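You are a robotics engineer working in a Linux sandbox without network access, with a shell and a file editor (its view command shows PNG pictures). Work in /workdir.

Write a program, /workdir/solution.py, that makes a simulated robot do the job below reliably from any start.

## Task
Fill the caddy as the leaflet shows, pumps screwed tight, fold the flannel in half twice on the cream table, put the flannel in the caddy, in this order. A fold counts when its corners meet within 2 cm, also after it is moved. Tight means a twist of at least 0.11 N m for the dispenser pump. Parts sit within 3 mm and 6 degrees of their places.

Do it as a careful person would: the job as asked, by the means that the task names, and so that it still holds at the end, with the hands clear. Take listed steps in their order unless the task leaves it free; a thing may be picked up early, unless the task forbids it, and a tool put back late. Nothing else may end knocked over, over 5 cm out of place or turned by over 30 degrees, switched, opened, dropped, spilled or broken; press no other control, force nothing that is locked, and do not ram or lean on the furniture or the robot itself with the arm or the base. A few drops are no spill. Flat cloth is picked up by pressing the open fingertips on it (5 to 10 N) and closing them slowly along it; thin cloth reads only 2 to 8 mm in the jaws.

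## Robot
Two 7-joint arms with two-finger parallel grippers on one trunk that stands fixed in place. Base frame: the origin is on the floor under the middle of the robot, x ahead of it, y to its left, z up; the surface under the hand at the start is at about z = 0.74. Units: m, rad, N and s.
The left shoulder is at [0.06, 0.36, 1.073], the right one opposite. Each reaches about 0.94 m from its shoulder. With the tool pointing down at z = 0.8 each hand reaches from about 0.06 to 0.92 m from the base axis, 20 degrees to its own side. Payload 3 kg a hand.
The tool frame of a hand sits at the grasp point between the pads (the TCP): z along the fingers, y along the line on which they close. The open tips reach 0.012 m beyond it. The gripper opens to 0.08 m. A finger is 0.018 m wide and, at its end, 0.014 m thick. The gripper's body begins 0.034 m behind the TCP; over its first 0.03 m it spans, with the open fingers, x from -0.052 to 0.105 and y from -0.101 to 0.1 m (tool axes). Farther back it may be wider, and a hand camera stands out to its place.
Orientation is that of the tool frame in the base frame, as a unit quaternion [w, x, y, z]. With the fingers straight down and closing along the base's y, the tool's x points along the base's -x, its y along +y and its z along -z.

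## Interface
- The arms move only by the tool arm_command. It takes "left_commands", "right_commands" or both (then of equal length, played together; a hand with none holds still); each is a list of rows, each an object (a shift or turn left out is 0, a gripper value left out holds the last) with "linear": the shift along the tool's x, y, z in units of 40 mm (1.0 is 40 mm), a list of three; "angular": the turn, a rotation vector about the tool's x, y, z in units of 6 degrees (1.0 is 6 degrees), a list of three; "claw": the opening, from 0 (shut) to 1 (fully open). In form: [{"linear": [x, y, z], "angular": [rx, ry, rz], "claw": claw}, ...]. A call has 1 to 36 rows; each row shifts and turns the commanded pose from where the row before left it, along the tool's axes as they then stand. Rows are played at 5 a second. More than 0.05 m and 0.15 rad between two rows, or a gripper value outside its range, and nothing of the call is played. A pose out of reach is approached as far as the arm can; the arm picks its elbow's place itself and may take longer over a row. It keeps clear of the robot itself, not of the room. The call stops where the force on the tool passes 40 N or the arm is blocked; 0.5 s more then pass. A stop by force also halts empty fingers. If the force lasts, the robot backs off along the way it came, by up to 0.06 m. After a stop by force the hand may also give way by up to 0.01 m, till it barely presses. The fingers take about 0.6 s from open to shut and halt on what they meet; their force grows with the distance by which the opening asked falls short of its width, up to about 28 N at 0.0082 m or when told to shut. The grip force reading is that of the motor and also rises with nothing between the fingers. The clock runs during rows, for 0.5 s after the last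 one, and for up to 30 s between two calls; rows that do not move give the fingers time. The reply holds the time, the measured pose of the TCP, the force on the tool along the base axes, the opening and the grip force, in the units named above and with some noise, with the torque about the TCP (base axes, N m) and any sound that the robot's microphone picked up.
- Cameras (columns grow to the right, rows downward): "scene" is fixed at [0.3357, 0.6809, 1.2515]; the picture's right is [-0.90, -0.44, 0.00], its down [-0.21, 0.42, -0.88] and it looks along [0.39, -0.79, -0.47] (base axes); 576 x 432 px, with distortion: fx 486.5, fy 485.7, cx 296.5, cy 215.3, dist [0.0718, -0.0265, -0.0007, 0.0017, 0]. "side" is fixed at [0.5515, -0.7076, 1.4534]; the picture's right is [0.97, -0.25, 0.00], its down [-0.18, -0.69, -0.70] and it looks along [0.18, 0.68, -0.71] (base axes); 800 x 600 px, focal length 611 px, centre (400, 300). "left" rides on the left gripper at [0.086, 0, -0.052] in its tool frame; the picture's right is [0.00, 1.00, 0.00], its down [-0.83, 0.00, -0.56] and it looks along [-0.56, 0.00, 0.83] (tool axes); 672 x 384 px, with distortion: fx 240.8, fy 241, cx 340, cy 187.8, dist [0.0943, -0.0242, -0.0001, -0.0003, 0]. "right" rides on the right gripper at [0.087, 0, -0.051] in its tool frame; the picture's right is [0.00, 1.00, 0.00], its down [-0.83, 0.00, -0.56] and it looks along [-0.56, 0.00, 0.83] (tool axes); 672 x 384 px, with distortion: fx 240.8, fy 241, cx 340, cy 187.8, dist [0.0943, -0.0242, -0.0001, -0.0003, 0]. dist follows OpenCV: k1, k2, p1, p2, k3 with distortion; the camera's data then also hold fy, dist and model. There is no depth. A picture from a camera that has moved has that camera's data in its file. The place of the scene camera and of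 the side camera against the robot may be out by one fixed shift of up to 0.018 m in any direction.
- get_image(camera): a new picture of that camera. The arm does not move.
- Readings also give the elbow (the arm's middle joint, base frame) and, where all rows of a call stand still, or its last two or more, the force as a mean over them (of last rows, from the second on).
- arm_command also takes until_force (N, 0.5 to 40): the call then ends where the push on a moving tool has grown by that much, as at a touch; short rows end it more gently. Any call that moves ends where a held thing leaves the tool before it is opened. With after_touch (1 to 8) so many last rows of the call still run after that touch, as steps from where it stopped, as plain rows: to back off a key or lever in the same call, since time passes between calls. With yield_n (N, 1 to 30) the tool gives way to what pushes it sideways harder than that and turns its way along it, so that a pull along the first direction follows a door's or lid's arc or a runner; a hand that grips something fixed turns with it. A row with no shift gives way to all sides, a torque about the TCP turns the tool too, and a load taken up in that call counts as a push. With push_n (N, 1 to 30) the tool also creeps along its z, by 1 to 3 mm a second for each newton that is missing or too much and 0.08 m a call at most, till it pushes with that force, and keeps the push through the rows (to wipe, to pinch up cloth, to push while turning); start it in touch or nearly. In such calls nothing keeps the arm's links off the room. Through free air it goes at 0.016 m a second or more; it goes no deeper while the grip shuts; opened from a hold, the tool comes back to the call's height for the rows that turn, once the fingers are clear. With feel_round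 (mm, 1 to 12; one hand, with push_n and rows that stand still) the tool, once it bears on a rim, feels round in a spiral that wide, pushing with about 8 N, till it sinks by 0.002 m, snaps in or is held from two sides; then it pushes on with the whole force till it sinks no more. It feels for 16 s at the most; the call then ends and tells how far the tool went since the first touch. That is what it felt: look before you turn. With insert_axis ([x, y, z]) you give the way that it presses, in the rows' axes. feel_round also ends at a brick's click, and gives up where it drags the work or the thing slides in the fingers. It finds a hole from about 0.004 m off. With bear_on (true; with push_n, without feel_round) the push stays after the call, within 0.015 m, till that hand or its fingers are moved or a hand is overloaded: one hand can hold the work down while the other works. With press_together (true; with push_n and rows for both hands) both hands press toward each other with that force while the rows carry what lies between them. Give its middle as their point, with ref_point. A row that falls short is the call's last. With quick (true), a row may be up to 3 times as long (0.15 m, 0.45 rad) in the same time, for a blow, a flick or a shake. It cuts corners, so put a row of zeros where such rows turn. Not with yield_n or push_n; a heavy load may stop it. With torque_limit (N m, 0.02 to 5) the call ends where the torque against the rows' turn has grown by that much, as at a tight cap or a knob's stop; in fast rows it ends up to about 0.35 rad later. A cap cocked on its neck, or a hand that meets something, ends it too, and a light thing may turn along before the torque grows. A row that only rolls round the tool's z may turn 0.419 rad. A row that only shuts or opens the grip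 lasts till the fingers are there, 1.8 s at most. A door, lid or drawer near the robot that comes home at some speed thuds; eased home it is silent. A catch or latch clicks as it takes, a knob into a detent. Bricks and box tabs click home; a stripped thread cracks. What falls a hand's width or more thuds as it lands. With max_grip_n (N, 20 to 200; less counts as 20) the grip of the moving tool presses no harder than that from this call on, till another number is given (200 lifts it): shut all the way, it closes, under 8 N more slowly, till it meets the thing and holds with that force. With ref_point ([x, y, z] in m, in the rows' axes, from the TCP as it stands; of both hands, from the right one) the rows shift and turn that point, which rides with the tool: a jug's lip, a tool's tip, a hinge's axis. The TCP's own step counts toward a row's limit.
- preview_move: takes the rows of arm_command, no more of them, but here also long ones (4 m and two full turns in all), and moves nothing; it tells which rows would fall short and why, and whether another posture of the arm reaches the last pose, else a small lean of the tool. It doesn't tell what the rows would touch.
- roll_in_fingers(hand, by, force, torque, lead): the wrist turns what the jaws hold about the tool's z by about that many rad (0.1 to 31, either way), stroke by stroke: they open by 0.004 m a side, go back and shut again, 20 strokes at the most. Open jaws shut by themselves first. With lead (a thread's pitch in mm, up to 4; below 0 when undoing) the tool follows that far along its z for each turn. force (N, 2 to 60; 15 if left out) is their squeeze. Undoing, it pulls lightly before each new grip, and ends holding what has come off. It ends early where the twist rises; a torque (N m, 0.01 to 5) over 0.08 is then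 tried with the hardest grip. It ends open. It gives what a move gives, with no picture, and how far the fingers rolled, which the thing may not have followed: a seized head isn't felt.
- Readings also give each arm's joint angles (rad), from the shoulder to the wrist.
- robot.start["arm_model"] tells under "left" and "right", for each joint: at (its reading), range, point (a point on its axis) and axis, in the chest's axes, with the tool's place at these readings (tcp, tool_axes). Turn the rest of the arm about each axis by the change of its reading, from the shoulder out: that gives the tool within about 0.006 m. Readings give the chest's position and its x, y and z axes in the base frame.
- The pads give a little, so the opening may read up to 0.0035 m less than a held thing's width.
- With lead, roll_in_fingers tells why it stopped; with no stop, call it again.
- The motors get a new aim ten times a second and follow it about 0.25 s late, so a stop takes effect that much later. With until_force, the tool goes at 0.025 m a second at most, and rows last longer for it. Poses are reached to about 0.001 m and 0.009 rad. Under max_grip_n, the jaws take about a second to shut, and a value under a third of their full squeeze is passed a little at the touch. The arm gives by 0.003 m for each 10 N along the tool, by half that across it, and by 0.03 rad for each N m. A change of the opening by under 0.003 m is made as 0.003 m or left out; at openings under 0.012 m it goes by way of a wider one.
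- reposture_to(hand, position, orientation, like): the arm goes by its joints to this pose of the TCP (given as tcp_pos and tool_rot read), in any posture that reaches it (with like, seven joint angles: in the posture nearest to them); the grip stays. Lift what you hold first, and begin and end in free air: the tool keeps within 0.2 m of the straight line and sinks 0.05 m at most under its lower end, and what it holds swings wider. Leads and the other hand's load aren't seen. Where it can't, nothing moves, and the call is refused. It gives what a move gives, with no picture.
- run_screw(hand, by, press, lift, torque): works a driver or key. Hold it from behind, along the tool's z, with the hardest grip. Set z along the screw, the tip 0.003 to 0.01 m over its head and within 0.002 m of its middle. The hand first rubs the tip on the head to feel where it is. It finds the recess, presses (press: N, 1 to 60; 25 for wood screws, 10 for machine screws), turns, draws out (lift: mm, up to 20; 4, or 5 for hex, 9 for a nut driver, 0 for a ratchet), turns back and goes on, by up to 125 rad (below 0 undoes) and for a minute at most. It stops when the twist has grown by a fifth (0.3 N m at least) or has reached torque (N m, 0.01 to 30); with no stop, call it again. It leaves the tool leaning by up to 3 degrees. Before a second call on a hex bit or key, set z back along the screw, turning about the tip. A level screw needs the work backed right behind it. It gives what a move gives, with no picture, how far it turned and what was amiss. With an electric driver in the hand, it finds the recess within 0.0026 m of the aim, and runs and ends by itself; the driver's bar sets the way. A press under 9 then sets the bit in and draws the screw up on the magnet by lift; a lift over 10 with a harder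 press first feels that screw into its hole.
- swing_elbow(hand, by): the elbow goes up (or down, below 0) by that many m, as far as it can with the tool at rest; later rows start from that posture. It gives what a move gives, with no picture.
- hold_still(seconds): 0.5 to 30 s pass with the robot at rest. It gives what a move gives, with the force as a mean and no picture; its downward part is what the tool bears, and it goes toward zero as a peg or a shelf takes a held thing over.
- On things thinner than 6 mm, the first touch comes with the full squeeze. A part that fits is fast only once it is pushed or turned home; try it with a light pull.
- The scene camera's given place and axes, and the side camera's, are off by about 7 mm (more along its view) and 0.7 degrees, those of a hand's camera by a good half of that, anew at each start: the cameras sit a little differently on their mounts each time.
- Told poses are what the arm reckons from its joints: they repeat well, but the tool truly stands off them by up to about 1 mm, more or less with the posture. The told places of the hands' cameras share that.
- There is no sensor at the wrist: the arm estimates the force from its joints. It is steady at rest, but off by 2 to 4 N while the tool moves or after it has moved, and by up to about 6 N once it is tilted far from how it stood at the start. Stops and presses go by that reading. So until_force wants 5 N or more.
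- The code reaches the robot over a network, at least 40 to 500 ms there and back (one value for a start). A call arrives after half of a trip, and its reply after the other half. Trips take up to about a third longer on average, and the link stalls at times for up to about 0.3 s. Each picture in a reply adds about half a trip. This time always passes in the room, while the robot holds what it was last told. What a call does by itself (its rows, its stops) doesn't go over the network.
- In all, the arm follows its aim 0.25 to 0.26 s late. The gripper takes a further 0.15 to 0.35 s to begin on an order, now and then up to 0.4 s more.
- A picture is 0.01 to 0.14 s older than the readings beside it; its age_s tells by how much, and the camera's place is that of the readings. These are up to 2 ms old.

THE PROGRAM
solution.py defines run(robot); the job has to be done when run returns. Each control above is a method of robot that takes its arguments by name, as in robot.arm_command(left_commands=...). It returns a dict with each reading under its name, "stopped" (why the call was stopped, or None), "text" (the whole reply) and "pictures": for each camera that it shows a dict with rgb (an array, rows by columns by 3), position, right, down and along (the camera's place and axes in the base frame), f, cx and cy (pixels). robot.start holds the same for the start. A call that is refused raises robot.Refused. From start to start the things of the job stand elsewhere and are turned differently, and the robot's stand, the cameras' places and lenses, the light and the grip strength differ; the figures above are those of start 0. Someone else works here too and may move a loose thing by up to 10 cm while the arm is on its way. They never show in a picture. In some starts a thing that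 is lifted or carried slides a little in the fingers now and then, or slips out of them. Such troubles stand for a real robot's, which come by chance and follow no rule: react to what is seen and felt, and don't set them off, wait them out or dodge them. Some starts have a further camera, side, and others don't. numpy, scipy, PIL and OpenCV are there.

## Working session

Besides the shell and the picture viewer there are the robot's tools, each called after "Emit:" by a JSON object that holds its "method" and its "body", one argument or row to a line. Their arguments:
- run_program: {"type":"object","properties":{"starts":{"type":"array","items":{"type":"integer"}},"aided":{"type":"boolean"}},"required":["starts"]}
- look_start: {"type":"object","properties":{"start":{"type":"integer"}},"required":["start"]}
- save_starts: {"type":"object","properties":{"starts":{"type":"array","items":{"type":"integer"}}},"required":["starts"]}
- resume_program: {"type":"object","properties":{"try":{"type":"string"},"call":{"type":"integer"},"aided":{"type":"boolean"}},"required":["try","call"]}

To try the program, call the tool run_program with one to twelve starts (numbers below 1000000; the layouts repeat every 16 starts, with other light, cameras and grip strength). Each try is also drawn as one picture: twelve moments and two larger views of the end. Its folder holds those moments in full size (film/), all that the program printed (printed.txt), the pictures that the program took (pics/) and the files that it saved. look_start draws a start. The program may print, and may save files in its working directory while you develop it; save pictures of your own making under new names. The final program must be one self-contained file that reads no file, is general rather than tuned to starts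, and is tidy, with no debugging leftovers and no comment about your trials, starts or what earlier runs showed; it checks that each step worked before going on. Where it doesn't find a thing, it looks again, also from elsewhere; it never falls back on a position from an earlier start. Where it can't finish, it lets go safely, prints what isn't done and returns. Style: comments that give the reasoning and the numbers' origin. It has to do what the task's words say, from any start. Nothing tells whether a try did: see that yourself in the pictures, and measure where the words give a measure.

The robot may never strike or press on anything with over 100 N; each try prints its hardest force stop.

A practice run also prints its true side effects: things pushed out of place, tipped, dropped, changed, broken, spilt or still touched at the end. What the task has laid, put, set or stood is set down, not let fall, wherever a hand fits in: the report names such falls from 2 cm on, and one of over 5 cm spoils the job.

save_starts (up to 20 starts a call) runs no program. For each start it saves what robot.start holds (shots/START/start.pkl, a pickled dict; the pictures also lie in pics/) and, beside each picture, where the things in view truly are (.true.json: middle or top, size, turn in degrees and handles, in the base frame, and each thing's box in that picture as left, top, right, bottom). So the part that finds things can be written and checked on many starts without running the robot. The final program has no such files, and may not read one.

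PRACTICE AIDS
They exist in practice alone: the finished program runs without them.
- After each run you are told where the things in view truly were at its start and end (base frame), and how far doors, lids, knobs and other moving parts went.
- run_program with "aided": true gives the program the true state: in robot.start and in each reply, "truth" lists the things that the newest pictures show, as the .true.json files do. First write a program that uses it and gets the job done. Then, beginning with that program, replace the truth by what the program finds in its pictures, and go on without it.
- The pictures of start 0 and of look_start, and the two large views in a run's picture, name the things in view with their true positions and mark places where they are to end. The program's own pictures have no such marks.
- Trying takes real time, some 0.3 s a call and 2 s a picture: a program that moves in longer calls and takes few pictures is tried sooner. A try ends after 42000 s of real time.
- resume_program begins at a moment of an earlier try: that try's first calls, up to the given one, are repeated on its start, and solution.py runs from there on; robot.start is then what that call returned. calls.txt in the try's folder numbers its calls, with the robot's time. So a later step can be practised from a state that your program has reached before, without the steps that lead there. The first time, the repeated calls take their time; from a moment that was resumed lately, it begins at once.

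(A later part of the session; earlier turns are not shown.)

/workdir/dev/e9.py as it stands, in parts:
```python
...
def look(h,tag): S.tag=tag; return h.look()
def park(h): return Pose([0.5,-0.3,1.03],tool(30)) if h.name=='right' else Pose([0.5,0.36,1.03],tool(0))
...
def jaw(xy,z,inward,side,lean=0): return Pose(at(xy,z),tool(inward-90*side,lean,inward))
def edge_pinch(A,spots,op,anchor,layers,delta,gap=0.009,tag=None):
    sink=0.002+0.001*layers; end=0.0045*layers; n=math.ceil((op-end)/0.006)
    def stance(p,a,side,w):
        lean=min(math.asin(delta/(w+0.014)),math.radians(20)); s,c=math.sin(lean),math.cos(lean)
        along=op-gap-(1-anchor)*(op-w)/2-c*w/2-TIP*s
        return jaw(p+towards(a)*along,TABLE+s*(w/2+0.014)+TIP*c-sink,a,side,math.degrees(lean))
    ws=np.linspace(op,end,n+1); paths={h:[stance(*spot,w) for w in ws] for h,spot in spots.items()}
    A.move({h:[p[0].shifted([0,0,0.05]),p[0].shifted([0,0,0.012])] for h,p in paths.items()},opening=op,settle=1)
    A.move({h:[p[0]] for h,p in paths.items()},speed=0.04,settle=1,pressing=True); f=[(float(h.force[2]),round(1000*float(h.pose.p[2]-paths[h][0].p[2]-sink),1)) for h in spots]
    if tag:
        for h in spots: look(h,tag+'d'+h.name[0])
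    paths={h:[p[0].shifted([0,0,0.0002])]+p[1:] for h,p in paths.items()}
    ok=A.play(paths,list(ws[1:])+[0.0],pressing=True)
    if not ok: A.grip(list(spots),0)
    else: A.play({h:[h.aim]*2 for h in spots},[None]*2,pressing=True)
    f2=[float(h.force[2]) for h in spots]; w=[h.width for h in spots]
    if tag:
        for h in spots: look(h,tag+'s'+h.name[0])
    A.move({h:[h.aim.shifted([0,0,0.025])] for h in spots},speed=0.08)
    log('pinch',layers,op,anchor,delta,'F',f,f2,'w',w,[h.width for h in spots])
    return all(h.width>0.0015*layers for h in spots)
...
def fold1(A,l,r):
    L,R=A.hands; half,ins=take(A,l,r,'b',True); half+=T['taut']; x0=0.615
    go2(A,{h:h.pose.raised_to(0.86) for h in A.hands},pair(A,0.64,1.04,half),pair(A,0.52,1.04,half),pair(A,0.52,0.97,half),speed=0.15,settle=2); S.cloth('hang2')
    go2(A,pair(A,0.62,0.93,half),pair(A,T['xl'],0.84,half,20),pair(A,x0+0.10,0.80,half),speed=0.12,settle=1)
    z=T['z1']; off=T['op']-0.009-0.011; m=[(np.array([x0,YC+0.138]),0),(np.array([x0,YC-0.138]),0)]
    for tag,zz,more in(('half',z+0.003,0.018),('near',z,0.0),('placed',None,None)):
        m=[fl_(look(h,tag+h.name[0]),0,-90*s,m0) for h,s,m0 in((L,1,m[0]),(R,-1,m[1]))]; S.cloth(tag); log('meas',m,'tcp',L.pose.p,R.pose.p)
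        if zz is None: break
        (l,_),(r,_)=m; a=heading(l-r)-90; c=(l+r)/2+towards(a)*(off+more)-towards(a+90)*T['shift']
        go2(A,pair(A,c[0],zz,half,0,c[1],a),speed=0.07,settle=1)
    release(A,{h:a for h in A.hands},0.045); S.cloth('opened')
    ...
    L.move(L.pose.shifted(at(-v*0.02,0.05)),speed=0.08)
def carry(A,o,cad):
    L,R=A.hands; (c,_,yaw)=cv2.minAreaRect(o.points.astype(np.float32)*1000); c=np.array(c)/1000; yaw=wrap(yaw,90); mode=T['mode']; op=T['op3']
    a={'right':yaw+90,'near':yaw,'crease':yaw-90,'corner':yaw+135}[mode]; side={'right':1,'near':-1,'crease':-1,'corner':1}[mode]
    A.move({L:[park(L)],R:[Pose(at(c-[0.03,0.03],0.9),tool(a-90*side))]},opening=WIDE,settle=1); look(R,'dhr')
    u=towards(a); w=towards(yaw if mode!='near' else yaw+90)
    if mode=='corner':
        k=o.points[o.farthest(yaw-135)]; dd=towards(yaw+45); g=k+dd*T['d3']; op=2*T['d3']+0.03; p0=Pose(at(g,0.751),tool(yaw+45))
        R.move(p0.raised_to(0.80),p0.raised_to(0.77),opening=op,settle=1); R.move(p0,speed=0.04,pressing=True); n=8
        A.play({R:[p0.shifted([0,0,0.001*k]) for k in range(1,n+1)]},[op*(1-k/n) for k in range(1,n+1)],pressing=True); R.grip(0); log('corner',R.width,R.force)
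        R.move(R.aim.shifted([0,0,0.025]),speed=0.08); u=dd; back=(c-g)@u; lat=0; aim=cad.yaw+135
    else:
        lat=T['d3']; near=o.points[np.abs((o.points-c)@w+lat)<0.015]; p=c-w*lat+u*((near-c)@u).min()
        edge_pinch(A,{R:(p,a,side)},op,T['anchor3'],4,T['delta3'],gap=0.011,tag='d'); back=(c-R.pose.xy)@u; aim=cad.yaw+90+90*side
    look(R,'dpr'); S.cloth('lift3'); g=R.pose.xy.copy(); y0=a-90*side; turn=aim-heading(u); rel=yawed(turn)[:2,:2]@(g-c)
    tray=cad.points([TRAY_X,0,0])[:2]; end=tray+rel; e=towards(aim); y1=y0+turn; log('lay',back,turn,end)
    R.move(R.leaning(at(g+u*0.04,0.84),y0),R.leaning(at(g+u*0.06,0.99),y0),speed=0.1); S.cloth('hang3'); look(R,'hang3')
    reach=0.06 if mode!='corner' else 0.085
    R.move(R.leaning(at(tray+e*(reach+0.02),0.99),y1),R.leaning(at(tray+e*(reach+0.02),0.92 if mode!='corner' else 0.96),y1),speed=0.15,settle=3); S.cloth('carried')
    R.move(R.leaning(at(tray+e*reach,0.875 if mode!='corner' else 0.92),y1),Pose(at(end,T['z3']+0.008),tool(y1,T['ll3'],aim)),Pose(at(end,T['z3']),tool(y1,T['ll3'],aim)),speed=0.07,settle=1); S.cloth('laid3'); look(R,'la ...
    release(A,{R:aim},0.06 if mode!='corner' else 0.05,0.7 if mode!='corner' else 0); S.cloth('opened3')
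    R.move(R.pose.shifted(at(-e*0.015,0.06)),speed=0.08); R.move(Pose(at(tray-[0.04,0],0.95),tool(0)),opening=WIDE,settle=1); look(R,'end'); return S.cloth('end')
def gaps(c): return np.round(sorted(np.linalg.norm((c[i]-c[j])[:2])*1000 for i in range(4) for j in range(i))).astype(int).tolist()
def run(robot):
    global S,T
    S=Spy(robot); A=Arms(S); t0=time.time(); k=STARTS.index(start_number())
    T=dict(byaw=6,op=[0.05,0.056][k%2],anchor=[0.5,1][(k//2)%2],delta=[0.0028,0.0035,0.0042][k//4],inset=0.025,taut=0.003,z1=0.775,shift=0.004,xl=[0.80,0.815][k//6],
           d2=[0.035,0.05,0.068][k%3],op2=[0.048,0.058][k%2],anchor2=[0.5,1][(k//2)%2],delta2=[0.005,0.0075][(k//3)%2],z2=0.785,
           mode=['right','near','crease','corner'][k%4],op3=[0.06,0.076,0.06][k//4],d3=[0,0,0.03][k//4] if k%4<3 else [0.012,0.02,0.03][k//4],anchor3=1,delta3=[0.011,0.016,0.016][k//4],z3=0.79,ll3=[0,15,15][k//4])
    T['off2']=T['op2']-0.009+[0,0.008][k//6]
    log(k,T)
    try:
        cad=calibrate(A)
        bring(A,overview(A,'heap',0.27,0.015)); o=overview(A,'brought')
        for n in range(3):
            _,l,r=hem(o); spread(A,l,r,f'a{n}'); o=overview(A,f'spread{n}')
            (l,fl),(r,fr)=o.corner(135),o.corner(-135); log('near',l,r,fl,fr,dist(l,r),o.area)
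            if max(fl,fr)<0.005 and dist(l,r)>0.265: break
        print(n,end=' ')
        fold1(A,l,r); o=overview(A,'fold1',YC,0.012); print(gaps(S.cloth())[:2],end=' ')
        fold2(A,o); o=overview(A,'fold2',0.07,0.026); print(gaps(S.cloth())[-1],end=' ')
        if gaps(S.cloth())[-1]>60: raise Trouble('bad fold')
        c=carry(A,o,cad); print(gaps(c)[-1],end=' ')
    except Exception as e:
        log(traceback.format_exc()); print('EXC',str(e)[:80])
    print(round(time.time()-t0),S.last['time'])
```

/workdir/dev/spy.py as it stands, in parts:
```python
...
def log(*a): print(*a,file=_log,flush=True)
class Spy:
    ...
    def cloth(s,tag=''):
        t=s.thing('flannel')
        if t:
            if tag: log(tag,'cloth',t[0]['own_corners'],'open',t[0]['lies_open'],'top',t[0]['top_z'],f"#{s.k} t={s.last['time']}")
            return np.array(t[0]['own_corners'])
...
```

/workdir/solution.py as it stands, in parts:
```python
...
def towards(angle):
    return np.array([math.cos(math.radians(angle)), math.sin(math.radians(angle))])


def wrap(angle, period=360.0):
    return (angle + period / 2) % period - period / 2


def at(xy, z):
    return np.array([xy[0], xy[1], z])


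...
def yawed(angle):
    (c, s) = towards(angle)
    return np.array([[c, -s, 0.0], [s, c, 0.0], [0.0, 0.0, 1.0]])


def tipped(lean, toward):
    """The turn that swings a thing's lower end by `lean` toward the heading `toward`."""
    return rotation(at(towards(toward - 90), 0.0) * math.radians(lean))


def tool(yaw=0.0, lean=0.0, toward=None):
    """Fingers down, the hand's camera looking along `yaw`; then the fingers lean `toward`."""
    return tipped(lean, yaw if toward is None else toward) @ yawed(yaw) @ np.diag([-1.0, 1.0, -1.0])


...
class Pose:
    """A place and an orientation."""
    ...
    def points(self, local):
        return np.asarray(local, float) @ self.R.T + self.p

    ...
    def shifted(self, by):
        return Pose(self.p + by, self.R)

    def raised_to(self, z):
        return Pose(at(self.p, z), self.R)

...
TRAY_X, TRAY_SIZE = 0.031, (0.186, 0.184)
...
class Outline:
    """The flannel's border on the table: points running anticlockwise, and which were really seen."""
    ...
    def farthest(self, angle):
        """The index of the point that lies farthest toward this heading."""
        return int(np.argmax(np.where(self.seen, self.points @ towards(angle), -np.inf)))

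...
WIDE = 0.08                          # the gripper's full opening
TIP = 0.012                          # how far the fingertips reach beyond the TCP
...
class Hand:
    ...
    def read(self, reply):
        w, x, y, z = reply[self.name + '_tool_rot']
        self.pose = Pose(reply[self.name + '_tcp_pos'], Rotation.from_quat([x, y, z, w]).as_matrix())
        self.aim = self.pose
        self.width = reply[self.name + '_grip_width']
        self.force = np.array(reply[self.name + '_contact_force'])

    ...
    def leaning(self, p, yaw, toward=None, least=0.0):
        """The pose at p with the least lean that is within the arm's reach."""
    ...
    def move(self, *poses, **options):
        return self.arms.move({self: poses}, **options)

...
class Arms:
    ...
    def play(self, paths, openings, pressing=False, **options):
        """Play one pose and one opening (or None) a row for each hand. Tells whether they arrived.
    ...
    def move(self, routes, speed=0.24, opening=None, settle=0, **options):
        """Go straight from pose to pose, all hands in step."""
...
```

View /workdir/v/a.png

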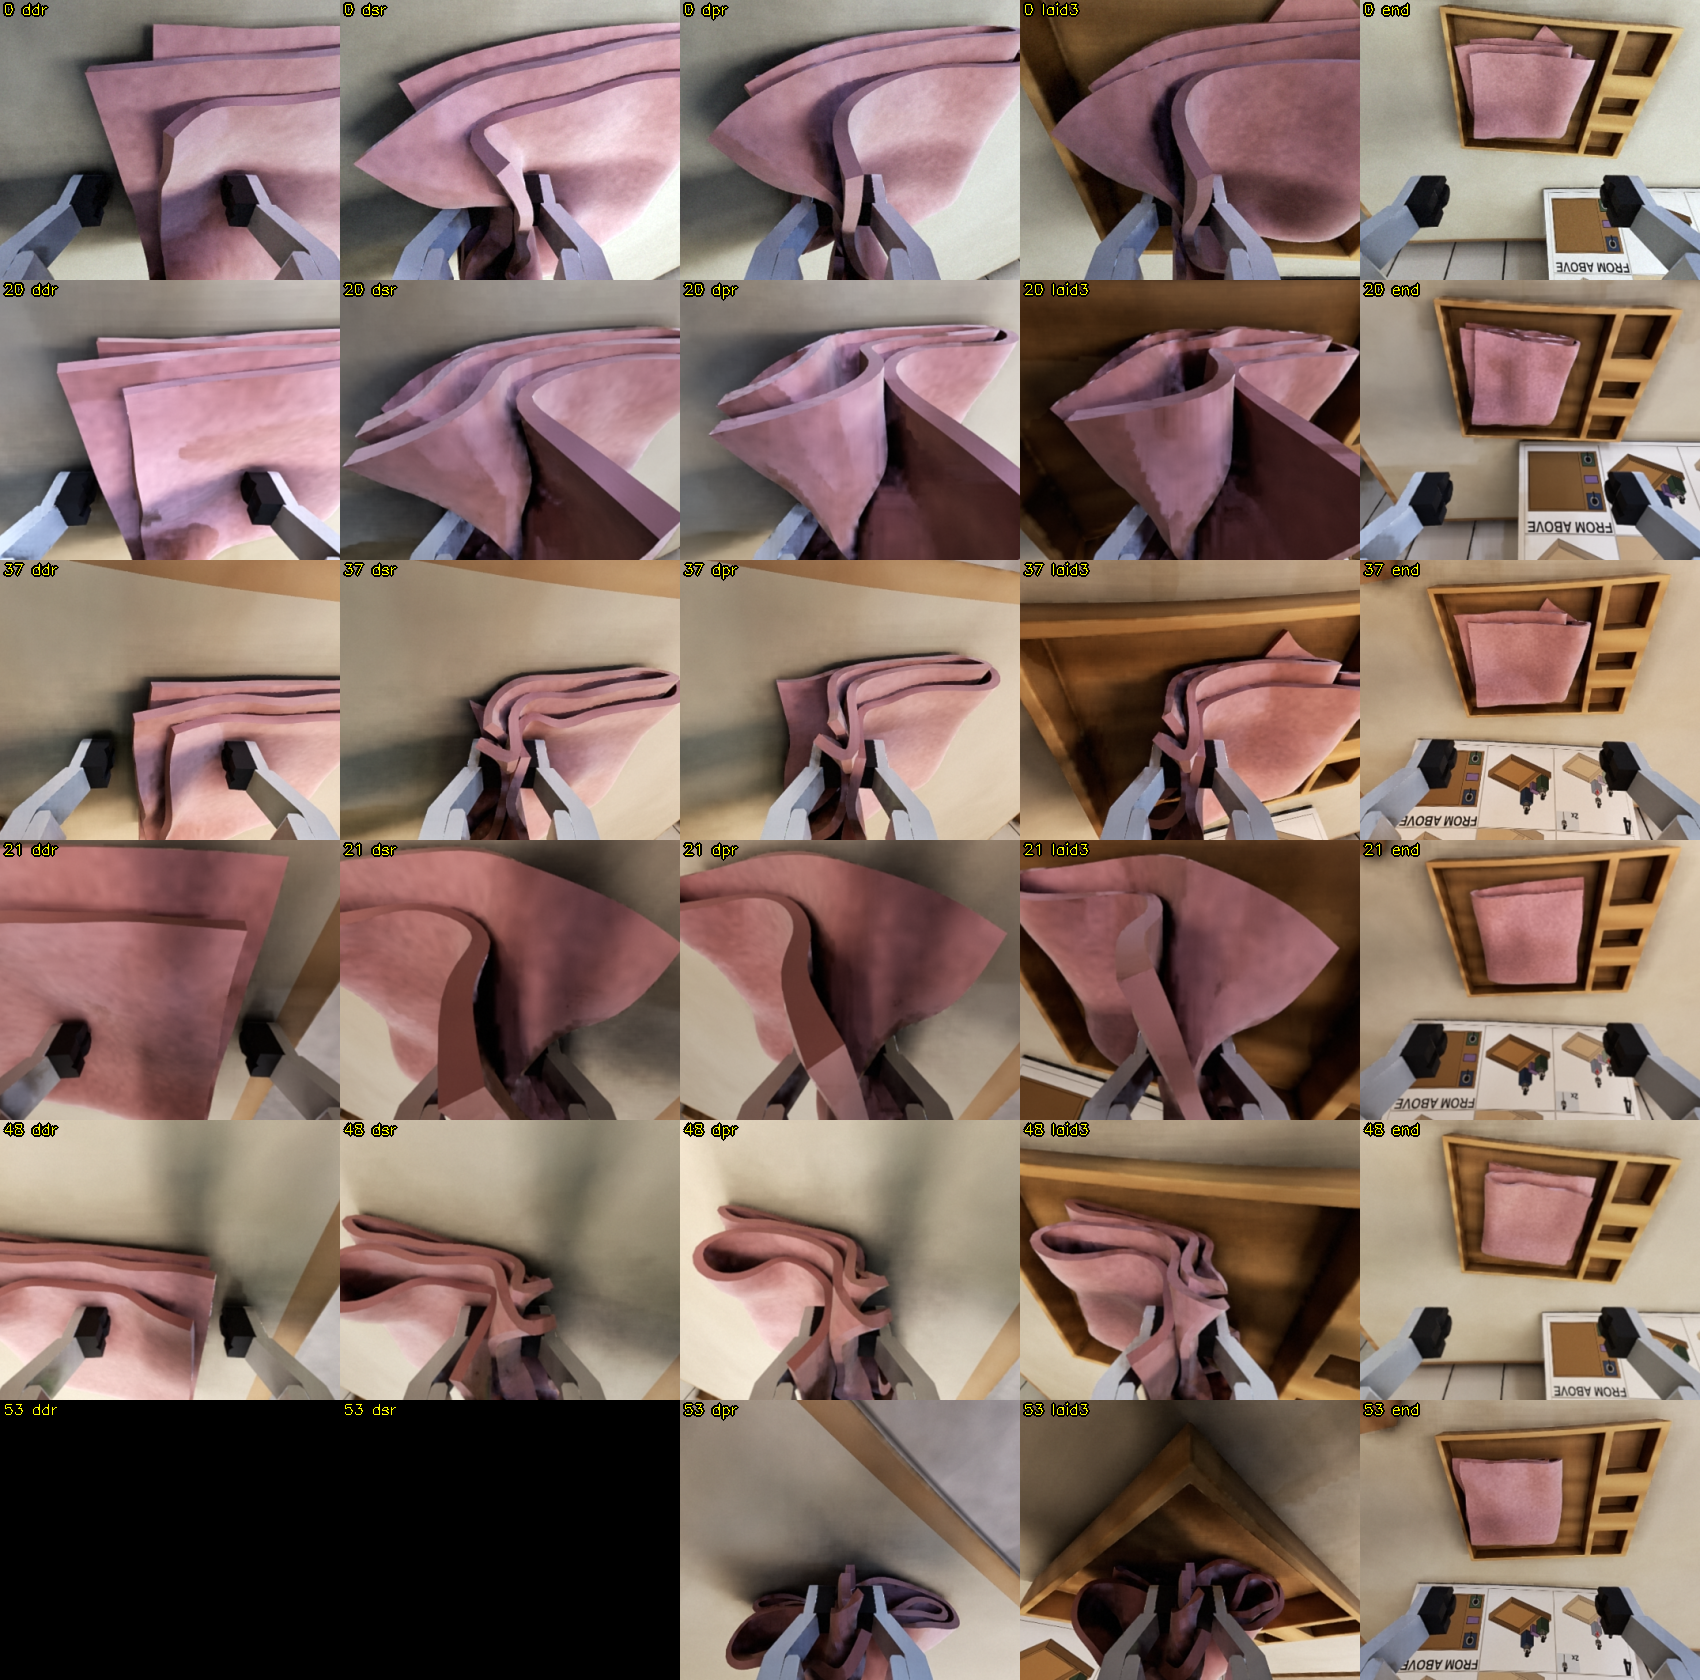

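```bash
cd /workdir && grep -A9 '^pinch 4' runs/010_start4/log.txt | grep -v shot | cut -c1-150; tail -12 runs/010_start4/rows.txt | sed 's/j=\[[^]]*\]//g' | cut -c1-150 | head -8; grep -h '^pinch 4' runs/010_start*/log.txt; python3 - <<'E'
s=open('dev/e9.py').read()
s=s.replace("delta,gap=0.009,tag=None):","delta,gap=0.009,tag=None,cap=20):").replace("math.radians(20)); s,c=","math.radians(cap)); s,c=")
s=s.replace("off=T['op']-0.009-0.011;","off=0.0405;")
a=s.index("def carry"); b=s.index("def gaps")
s=s[:a]+'''def carry(A,o,cad):
    L,R=A.hands; (c,_,yaw)=cv2.minAreaRect(o.points.astype(np.float32)*1000); c=np.array(c)/1000; yaw=wrap(yaw,90); mode=T['mode']; op=T['op3']; gap=0.011
    a={'right':yaw+90,'near':yaw}[mode]; side={'right':1,'near':-1}[mode]; y0=a-90*side
    u=towards(a); w=towards(y0); corner=o.points[o.farthest(yaw-135)]
    A.move({L:[park(L)],R:[jaw(corner+w*T['d3']+u*0.03,0.85,a,side)]},opening=WIDE,settle=1); o2=Outline(look(R,'dhr'),0.022)
    corner=corner if T['far'] else o2.points[o2.farthest(yaw-135)]
    near=o2.points[o2.seen&(np.abs((o2.points-corner)@w-T['d3'])<0.02)]; p=corner+w*T['d3']+u*((near-corner)@u).min(); log('edge',corner,p)
    edge_pinch(A,{R:(p,a,side)},op,1,4,T['delta3'],gap=gap,tag='d',cap=T['cap']); 
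    look(R,'dpr'); S.cloth('lift3'); y1=cad.yaw+180; aim=y1+90*side; e=towards(aim); turn=y1-y0
    g=p+u*(op-gap-0.007); rel=yawed(turn)[:2,:2]@(g-c)
    tray=cad.points([TRAY_X,0,0])[:2]+e*0.004; end=tray+rel; far=end+e*T['reach']; log('lay',turn,end)
    R.move(R.leaning(at(g+u*0.03,0.83),y0),R.leaning(at(g+u*0.05,0.95),y0),speed=0.1); S.cloth('hang3'); look(R,'hang3'); log('w',R.width)
    R.move(R.leaning(at(far,0.95),y1),R.leaning(at(far,0.90),y1),speed=0.15,settle=3); S.cloth('carried'); log('w',R.width)
    z=T['z3']; fin=R.leaning(at(end,z),y1)
    R.move(R.leaning(at(far-e*0.005,0.862),y1),R.leaning(at(end+e*0.012,0.805),y1),fin.raised_to(0.795),fin,speed=0.07,settle=1,pressing=True); S.cloth('laid3'); look(R,'laid3'); log('w',R.width,R.force,R.pose.p)
    w0=R.width; n=8; W=T['open3']; c0=R.aim.R[:,1]*np.sign(R.aim.R[:2,1]@e); inner=R.aim.p+c0*w0/2+R.aim.R[:,2]*TIP; path=[]
    for k in list(range(0,n+1))+[n]:
        wk=w0+(W-w0)*k/n; Rk=tipped(T['tilt3']*k/n,aim+180)@R.aim.R; ck=Rk[:,1]*np.sign(Rk[:2,1]@e); path.append(Pose(inner-ck*wk/2-Rk[:,2]*TIP+[0,0,0.0002*(k==0)],Rk))
    A.play({R:path},[w0+(W-w0)*k/n for k in range(1,n+1)]+[None]*2,pressing=True); S.cloth('opened3'); look(R,'opened3'); log('F',R.force)
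    R.move(R.aim.shifted([0,0,0.06]),speed=0.08); R.move(Pose(at(tray-[0.04,0],0.95),tool(0)),opening=WIDE,settle=1); look(R,'end'); return S.cloth('end')
'''+s[b:]
a=s.index("    T=dict("); b=s.index("    log(k,T)")
s=s[:a]+'''    T=dict(byaw=6,op=0.05,anchor=[0.5,1][k%2],delta=0.0035,inset=0.025,taut=[0.003,0.0015][k//6],z1=0.775,shift=0.010,xl=0.812,
           d2=[0.045,0.06][(k//2)%2],op2=0.058,anchor2=1,delta2=0.0065,z2=0.785,off2=0.044,
           mode='near' if k%3 else 'right',op3=[0.078,0.07][k//6],d3=[0.05,0.03,0.05][k%3],delta3=0.012,cap=[9,13][(k//3)%2],z3=[0.774,0.79][k%2],tilt3=[14,0][k%2],open3=0.07,reach=0.09,far=0)
'''+s[b:]
open('dev/e10.py','w').write(s)
E
cat src/[0-5]*.py dev/spy.py dev/e10.py > solution.py;  sed -i 's/^        if gaps(S.cloth())\[-1\]>60/        if 0 and gaps(S.cloth())[-1]>60/' solution.py; sed -i "s/^MAP=.*/MAP={}/" dev/fake.py; for k in 0 4 5 16; do SRC=010_start$k python3 dev/fake.py $k; done; cat src/[0-5]*.py dev/spy.py dev/e10.py > solution.py
```

```text
pinch 4 0.06 1 0.011 F [(12.9, 0.3)] [12.2] w [0.0157] [0.0123]
lift3 cloth [[0.643, 0.014, 0.81], [0.598, 0.008, 0.771], [0.604, 0.024, 0.758], [0.609, 0.039, 0.754]] open 0.23 top 0.81 #96 t=135.8
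lay 0.031239201255085655 -93.18212580176696 [ 0.8503 -0.33  ]
hang3 cloth [[0.717, 0.017, 1.018], [0.653, 0.013, 0.99], [0.658, 0.029, 0.976], [0.66, 0.043, 0.968]] open 0.12 top 1.018 #97 t=139.0
carried cloth [[0.798, -0.47, 0.944], [0.793, -0.406, 0.903], [0.813, -0.409, 0.897], [0.816, -0.385, 0.79]] open 0.14 top 0.945 #99 t=144.7
laid3 cloth [[0.804, -0.355, 0.82], [0.798, -0.293, 0.781], [0.818, -0.295, 0.773], [0.898, -0.306, 0.749]] open 0.22 top 0.82 #100 t=148.3
opened3 cloth [[0.81, -0.274, 0.765], [0.786, -0.274, 0.753], [0.801, -0.276, 0.749], [0.899, -0.306, 0.749]] open 0.28 top 0.792 #102 t=150.2
#87 t=126.9 arm_ l9 p=[0.5002, 0.3611, 1.0285] F=[1.0, -0.8, -1.1] w=0.0795 g=0.0  r9 p=[0.6329, 0.0348, 0.9004] F=[0.3, 0.4, -0.7] w=0.08 g=0.1  
#89 t=128.6 arm_ r5 p=[0.613, 0.0644, 0.7645] F=[-0.8, 0.7, 1.7] w=0.0602 g=0.0  
#90 t=129.7 arm_ r3 p=[0.6134, 0.0649, 0.7587] F=[-3.3, 0.3, 12.9] w=0.0603 g=1.0  
#92 t=133.1 arm_ r8 p=[0.6312, 0.066, 0.7599] F=[-3.1, -0.7, 12.3] w=0.0157 g=20.9  
#93 t=134.1 arm_ r2 p=[0.6312, 0.066, 0.7599] F=[-2.9, -0.6, 12.2] w=0.0157 g=21.2  
#95 t=135.8 arm_ r2 p=[0.6319, 0.0639, 0.7774] F=[0.2, 0.3, -0.5] w=0.0123 g=18.5  
#97 t=139.0 arm_ r12 p=[0.691, 0.0655, 0.9908] F=[-1.2, -0.3, -1.9] w=0.0122 g=17.8  
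#99 t=144.7 arm_ r24 p=[0.8454, -0.4419, 0.9185] F=[0.2, 0.7, -0.4] w=0.0109 g=15.0  
pinch 4 0.06 1 0.011 F [(11.8, 0.3)] [10.4] w [0.0149] [0.0078]
pinch 4 0.076 1 0.016 F [(11.6, 1.4)] [15.5] w [0.0147] [0.0128]
pinch 4 0.076 1 0.016 F [(9.3, -0.7)] [10.4] w [0.0164] [0.0144]
pinch 4 0.076 1 0.016 F [(12.2, 0.1)] [13.2] w [0.0133] [0.0123]
pinch 4 0.06 1 0.016 F [(13.6, 0.2)] [15.8] w [0.0083] [0.0073]
pinch 4 0.06 1 0.011 F [(12.9, 0.3)] [12.2] w [0.0157] [0.0123]
pinch 4 0.06 1 0.016 F [(11.8, -0.5)] [14.9] w [0.0158] [0.012]
pinch 4 0.06 1 0.011 F [(13.7, 0.5)] [12.9] w [0.0092] [0.009]
pinch 4 0.06 1 0.016 F [(12.3, 0.3)] [14.5] w [0.0092] [0.0088]
0 [48, 90] 246 246 2 147.60000000000002
0 [48, 89] 246 246 2 148.0
0 [48, 89] 246 FAR right [ 0.792 -0.27   0.782] 0.705
FAR right [ 0.792 -0.27   0.842] 0.702
246 2 146.80000000000004
0 [48, 90] 246 FAR right [ 0.891 -0.379  0.795] 0.721
FAR right [ 0.891 -0.379  0.854] 0.716
246 2 151.19999999999996
```

```bash
cd /workdir; ls; ls src dev runs | head -120; wc -l src/*.py dev/e10.py
```

```text
dev
pics
runs
shots
solution.py
src
start0
v
dev:
cal.py
cam.py
e1.py
e10.py
e2.py
e3.py
e4.py
e5.py
e6.py
e7.py
e8.py
e9.py
fake.py
lib0.py
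mont.py
mounts.pkl
off.py
spy.py
tab.py
tops.py

runs:
002_start0
003_start1
004_start0
004_start1
004_start2
004_start3
005_start0
005_start1
005_start10
005_start4
005_start5
005_start6
005_start7
005_start8
006_start0
006_start1
006_start10
006_start11
006_start13
006_start14
006_start4
006_start9
007_start0
007_start1
007_start11
007_start13
007_start14
007_start15
007_start3
007_start4
007_start5
007_start6
007_start8
007_start9
008_start0
008_start16
008_start20
008_start21
008_start24
008_start32
008_start36
008_start37
008_start4
008_start40
008_start5
008_start8
009_start0
009_start16
009_start20
009_start21
009_start32
009_start36
009_start37
009_start4
009_start48
009_start5
009_start52
009_start53
010_start0
010_start16
010_start20
010_start21
010_start32
010_start36
010_start37
010_start4
010_start48
010_start5
010_start52
010_start53

src:
00_head.py
10_geometry.py
20_things.py
30_pictures.py
40_fitting.py
45_outline.py
50_motion.py
   14 src/00_head.py
  106 src/10_geometry.py
   83 src/20_things.py
  138 src/30_pictures.py
  164 src/40_fitting.py
   97 src/45_outline.py
  135 src/50_motion.py
  157 dev/e10.py
  894 total
```

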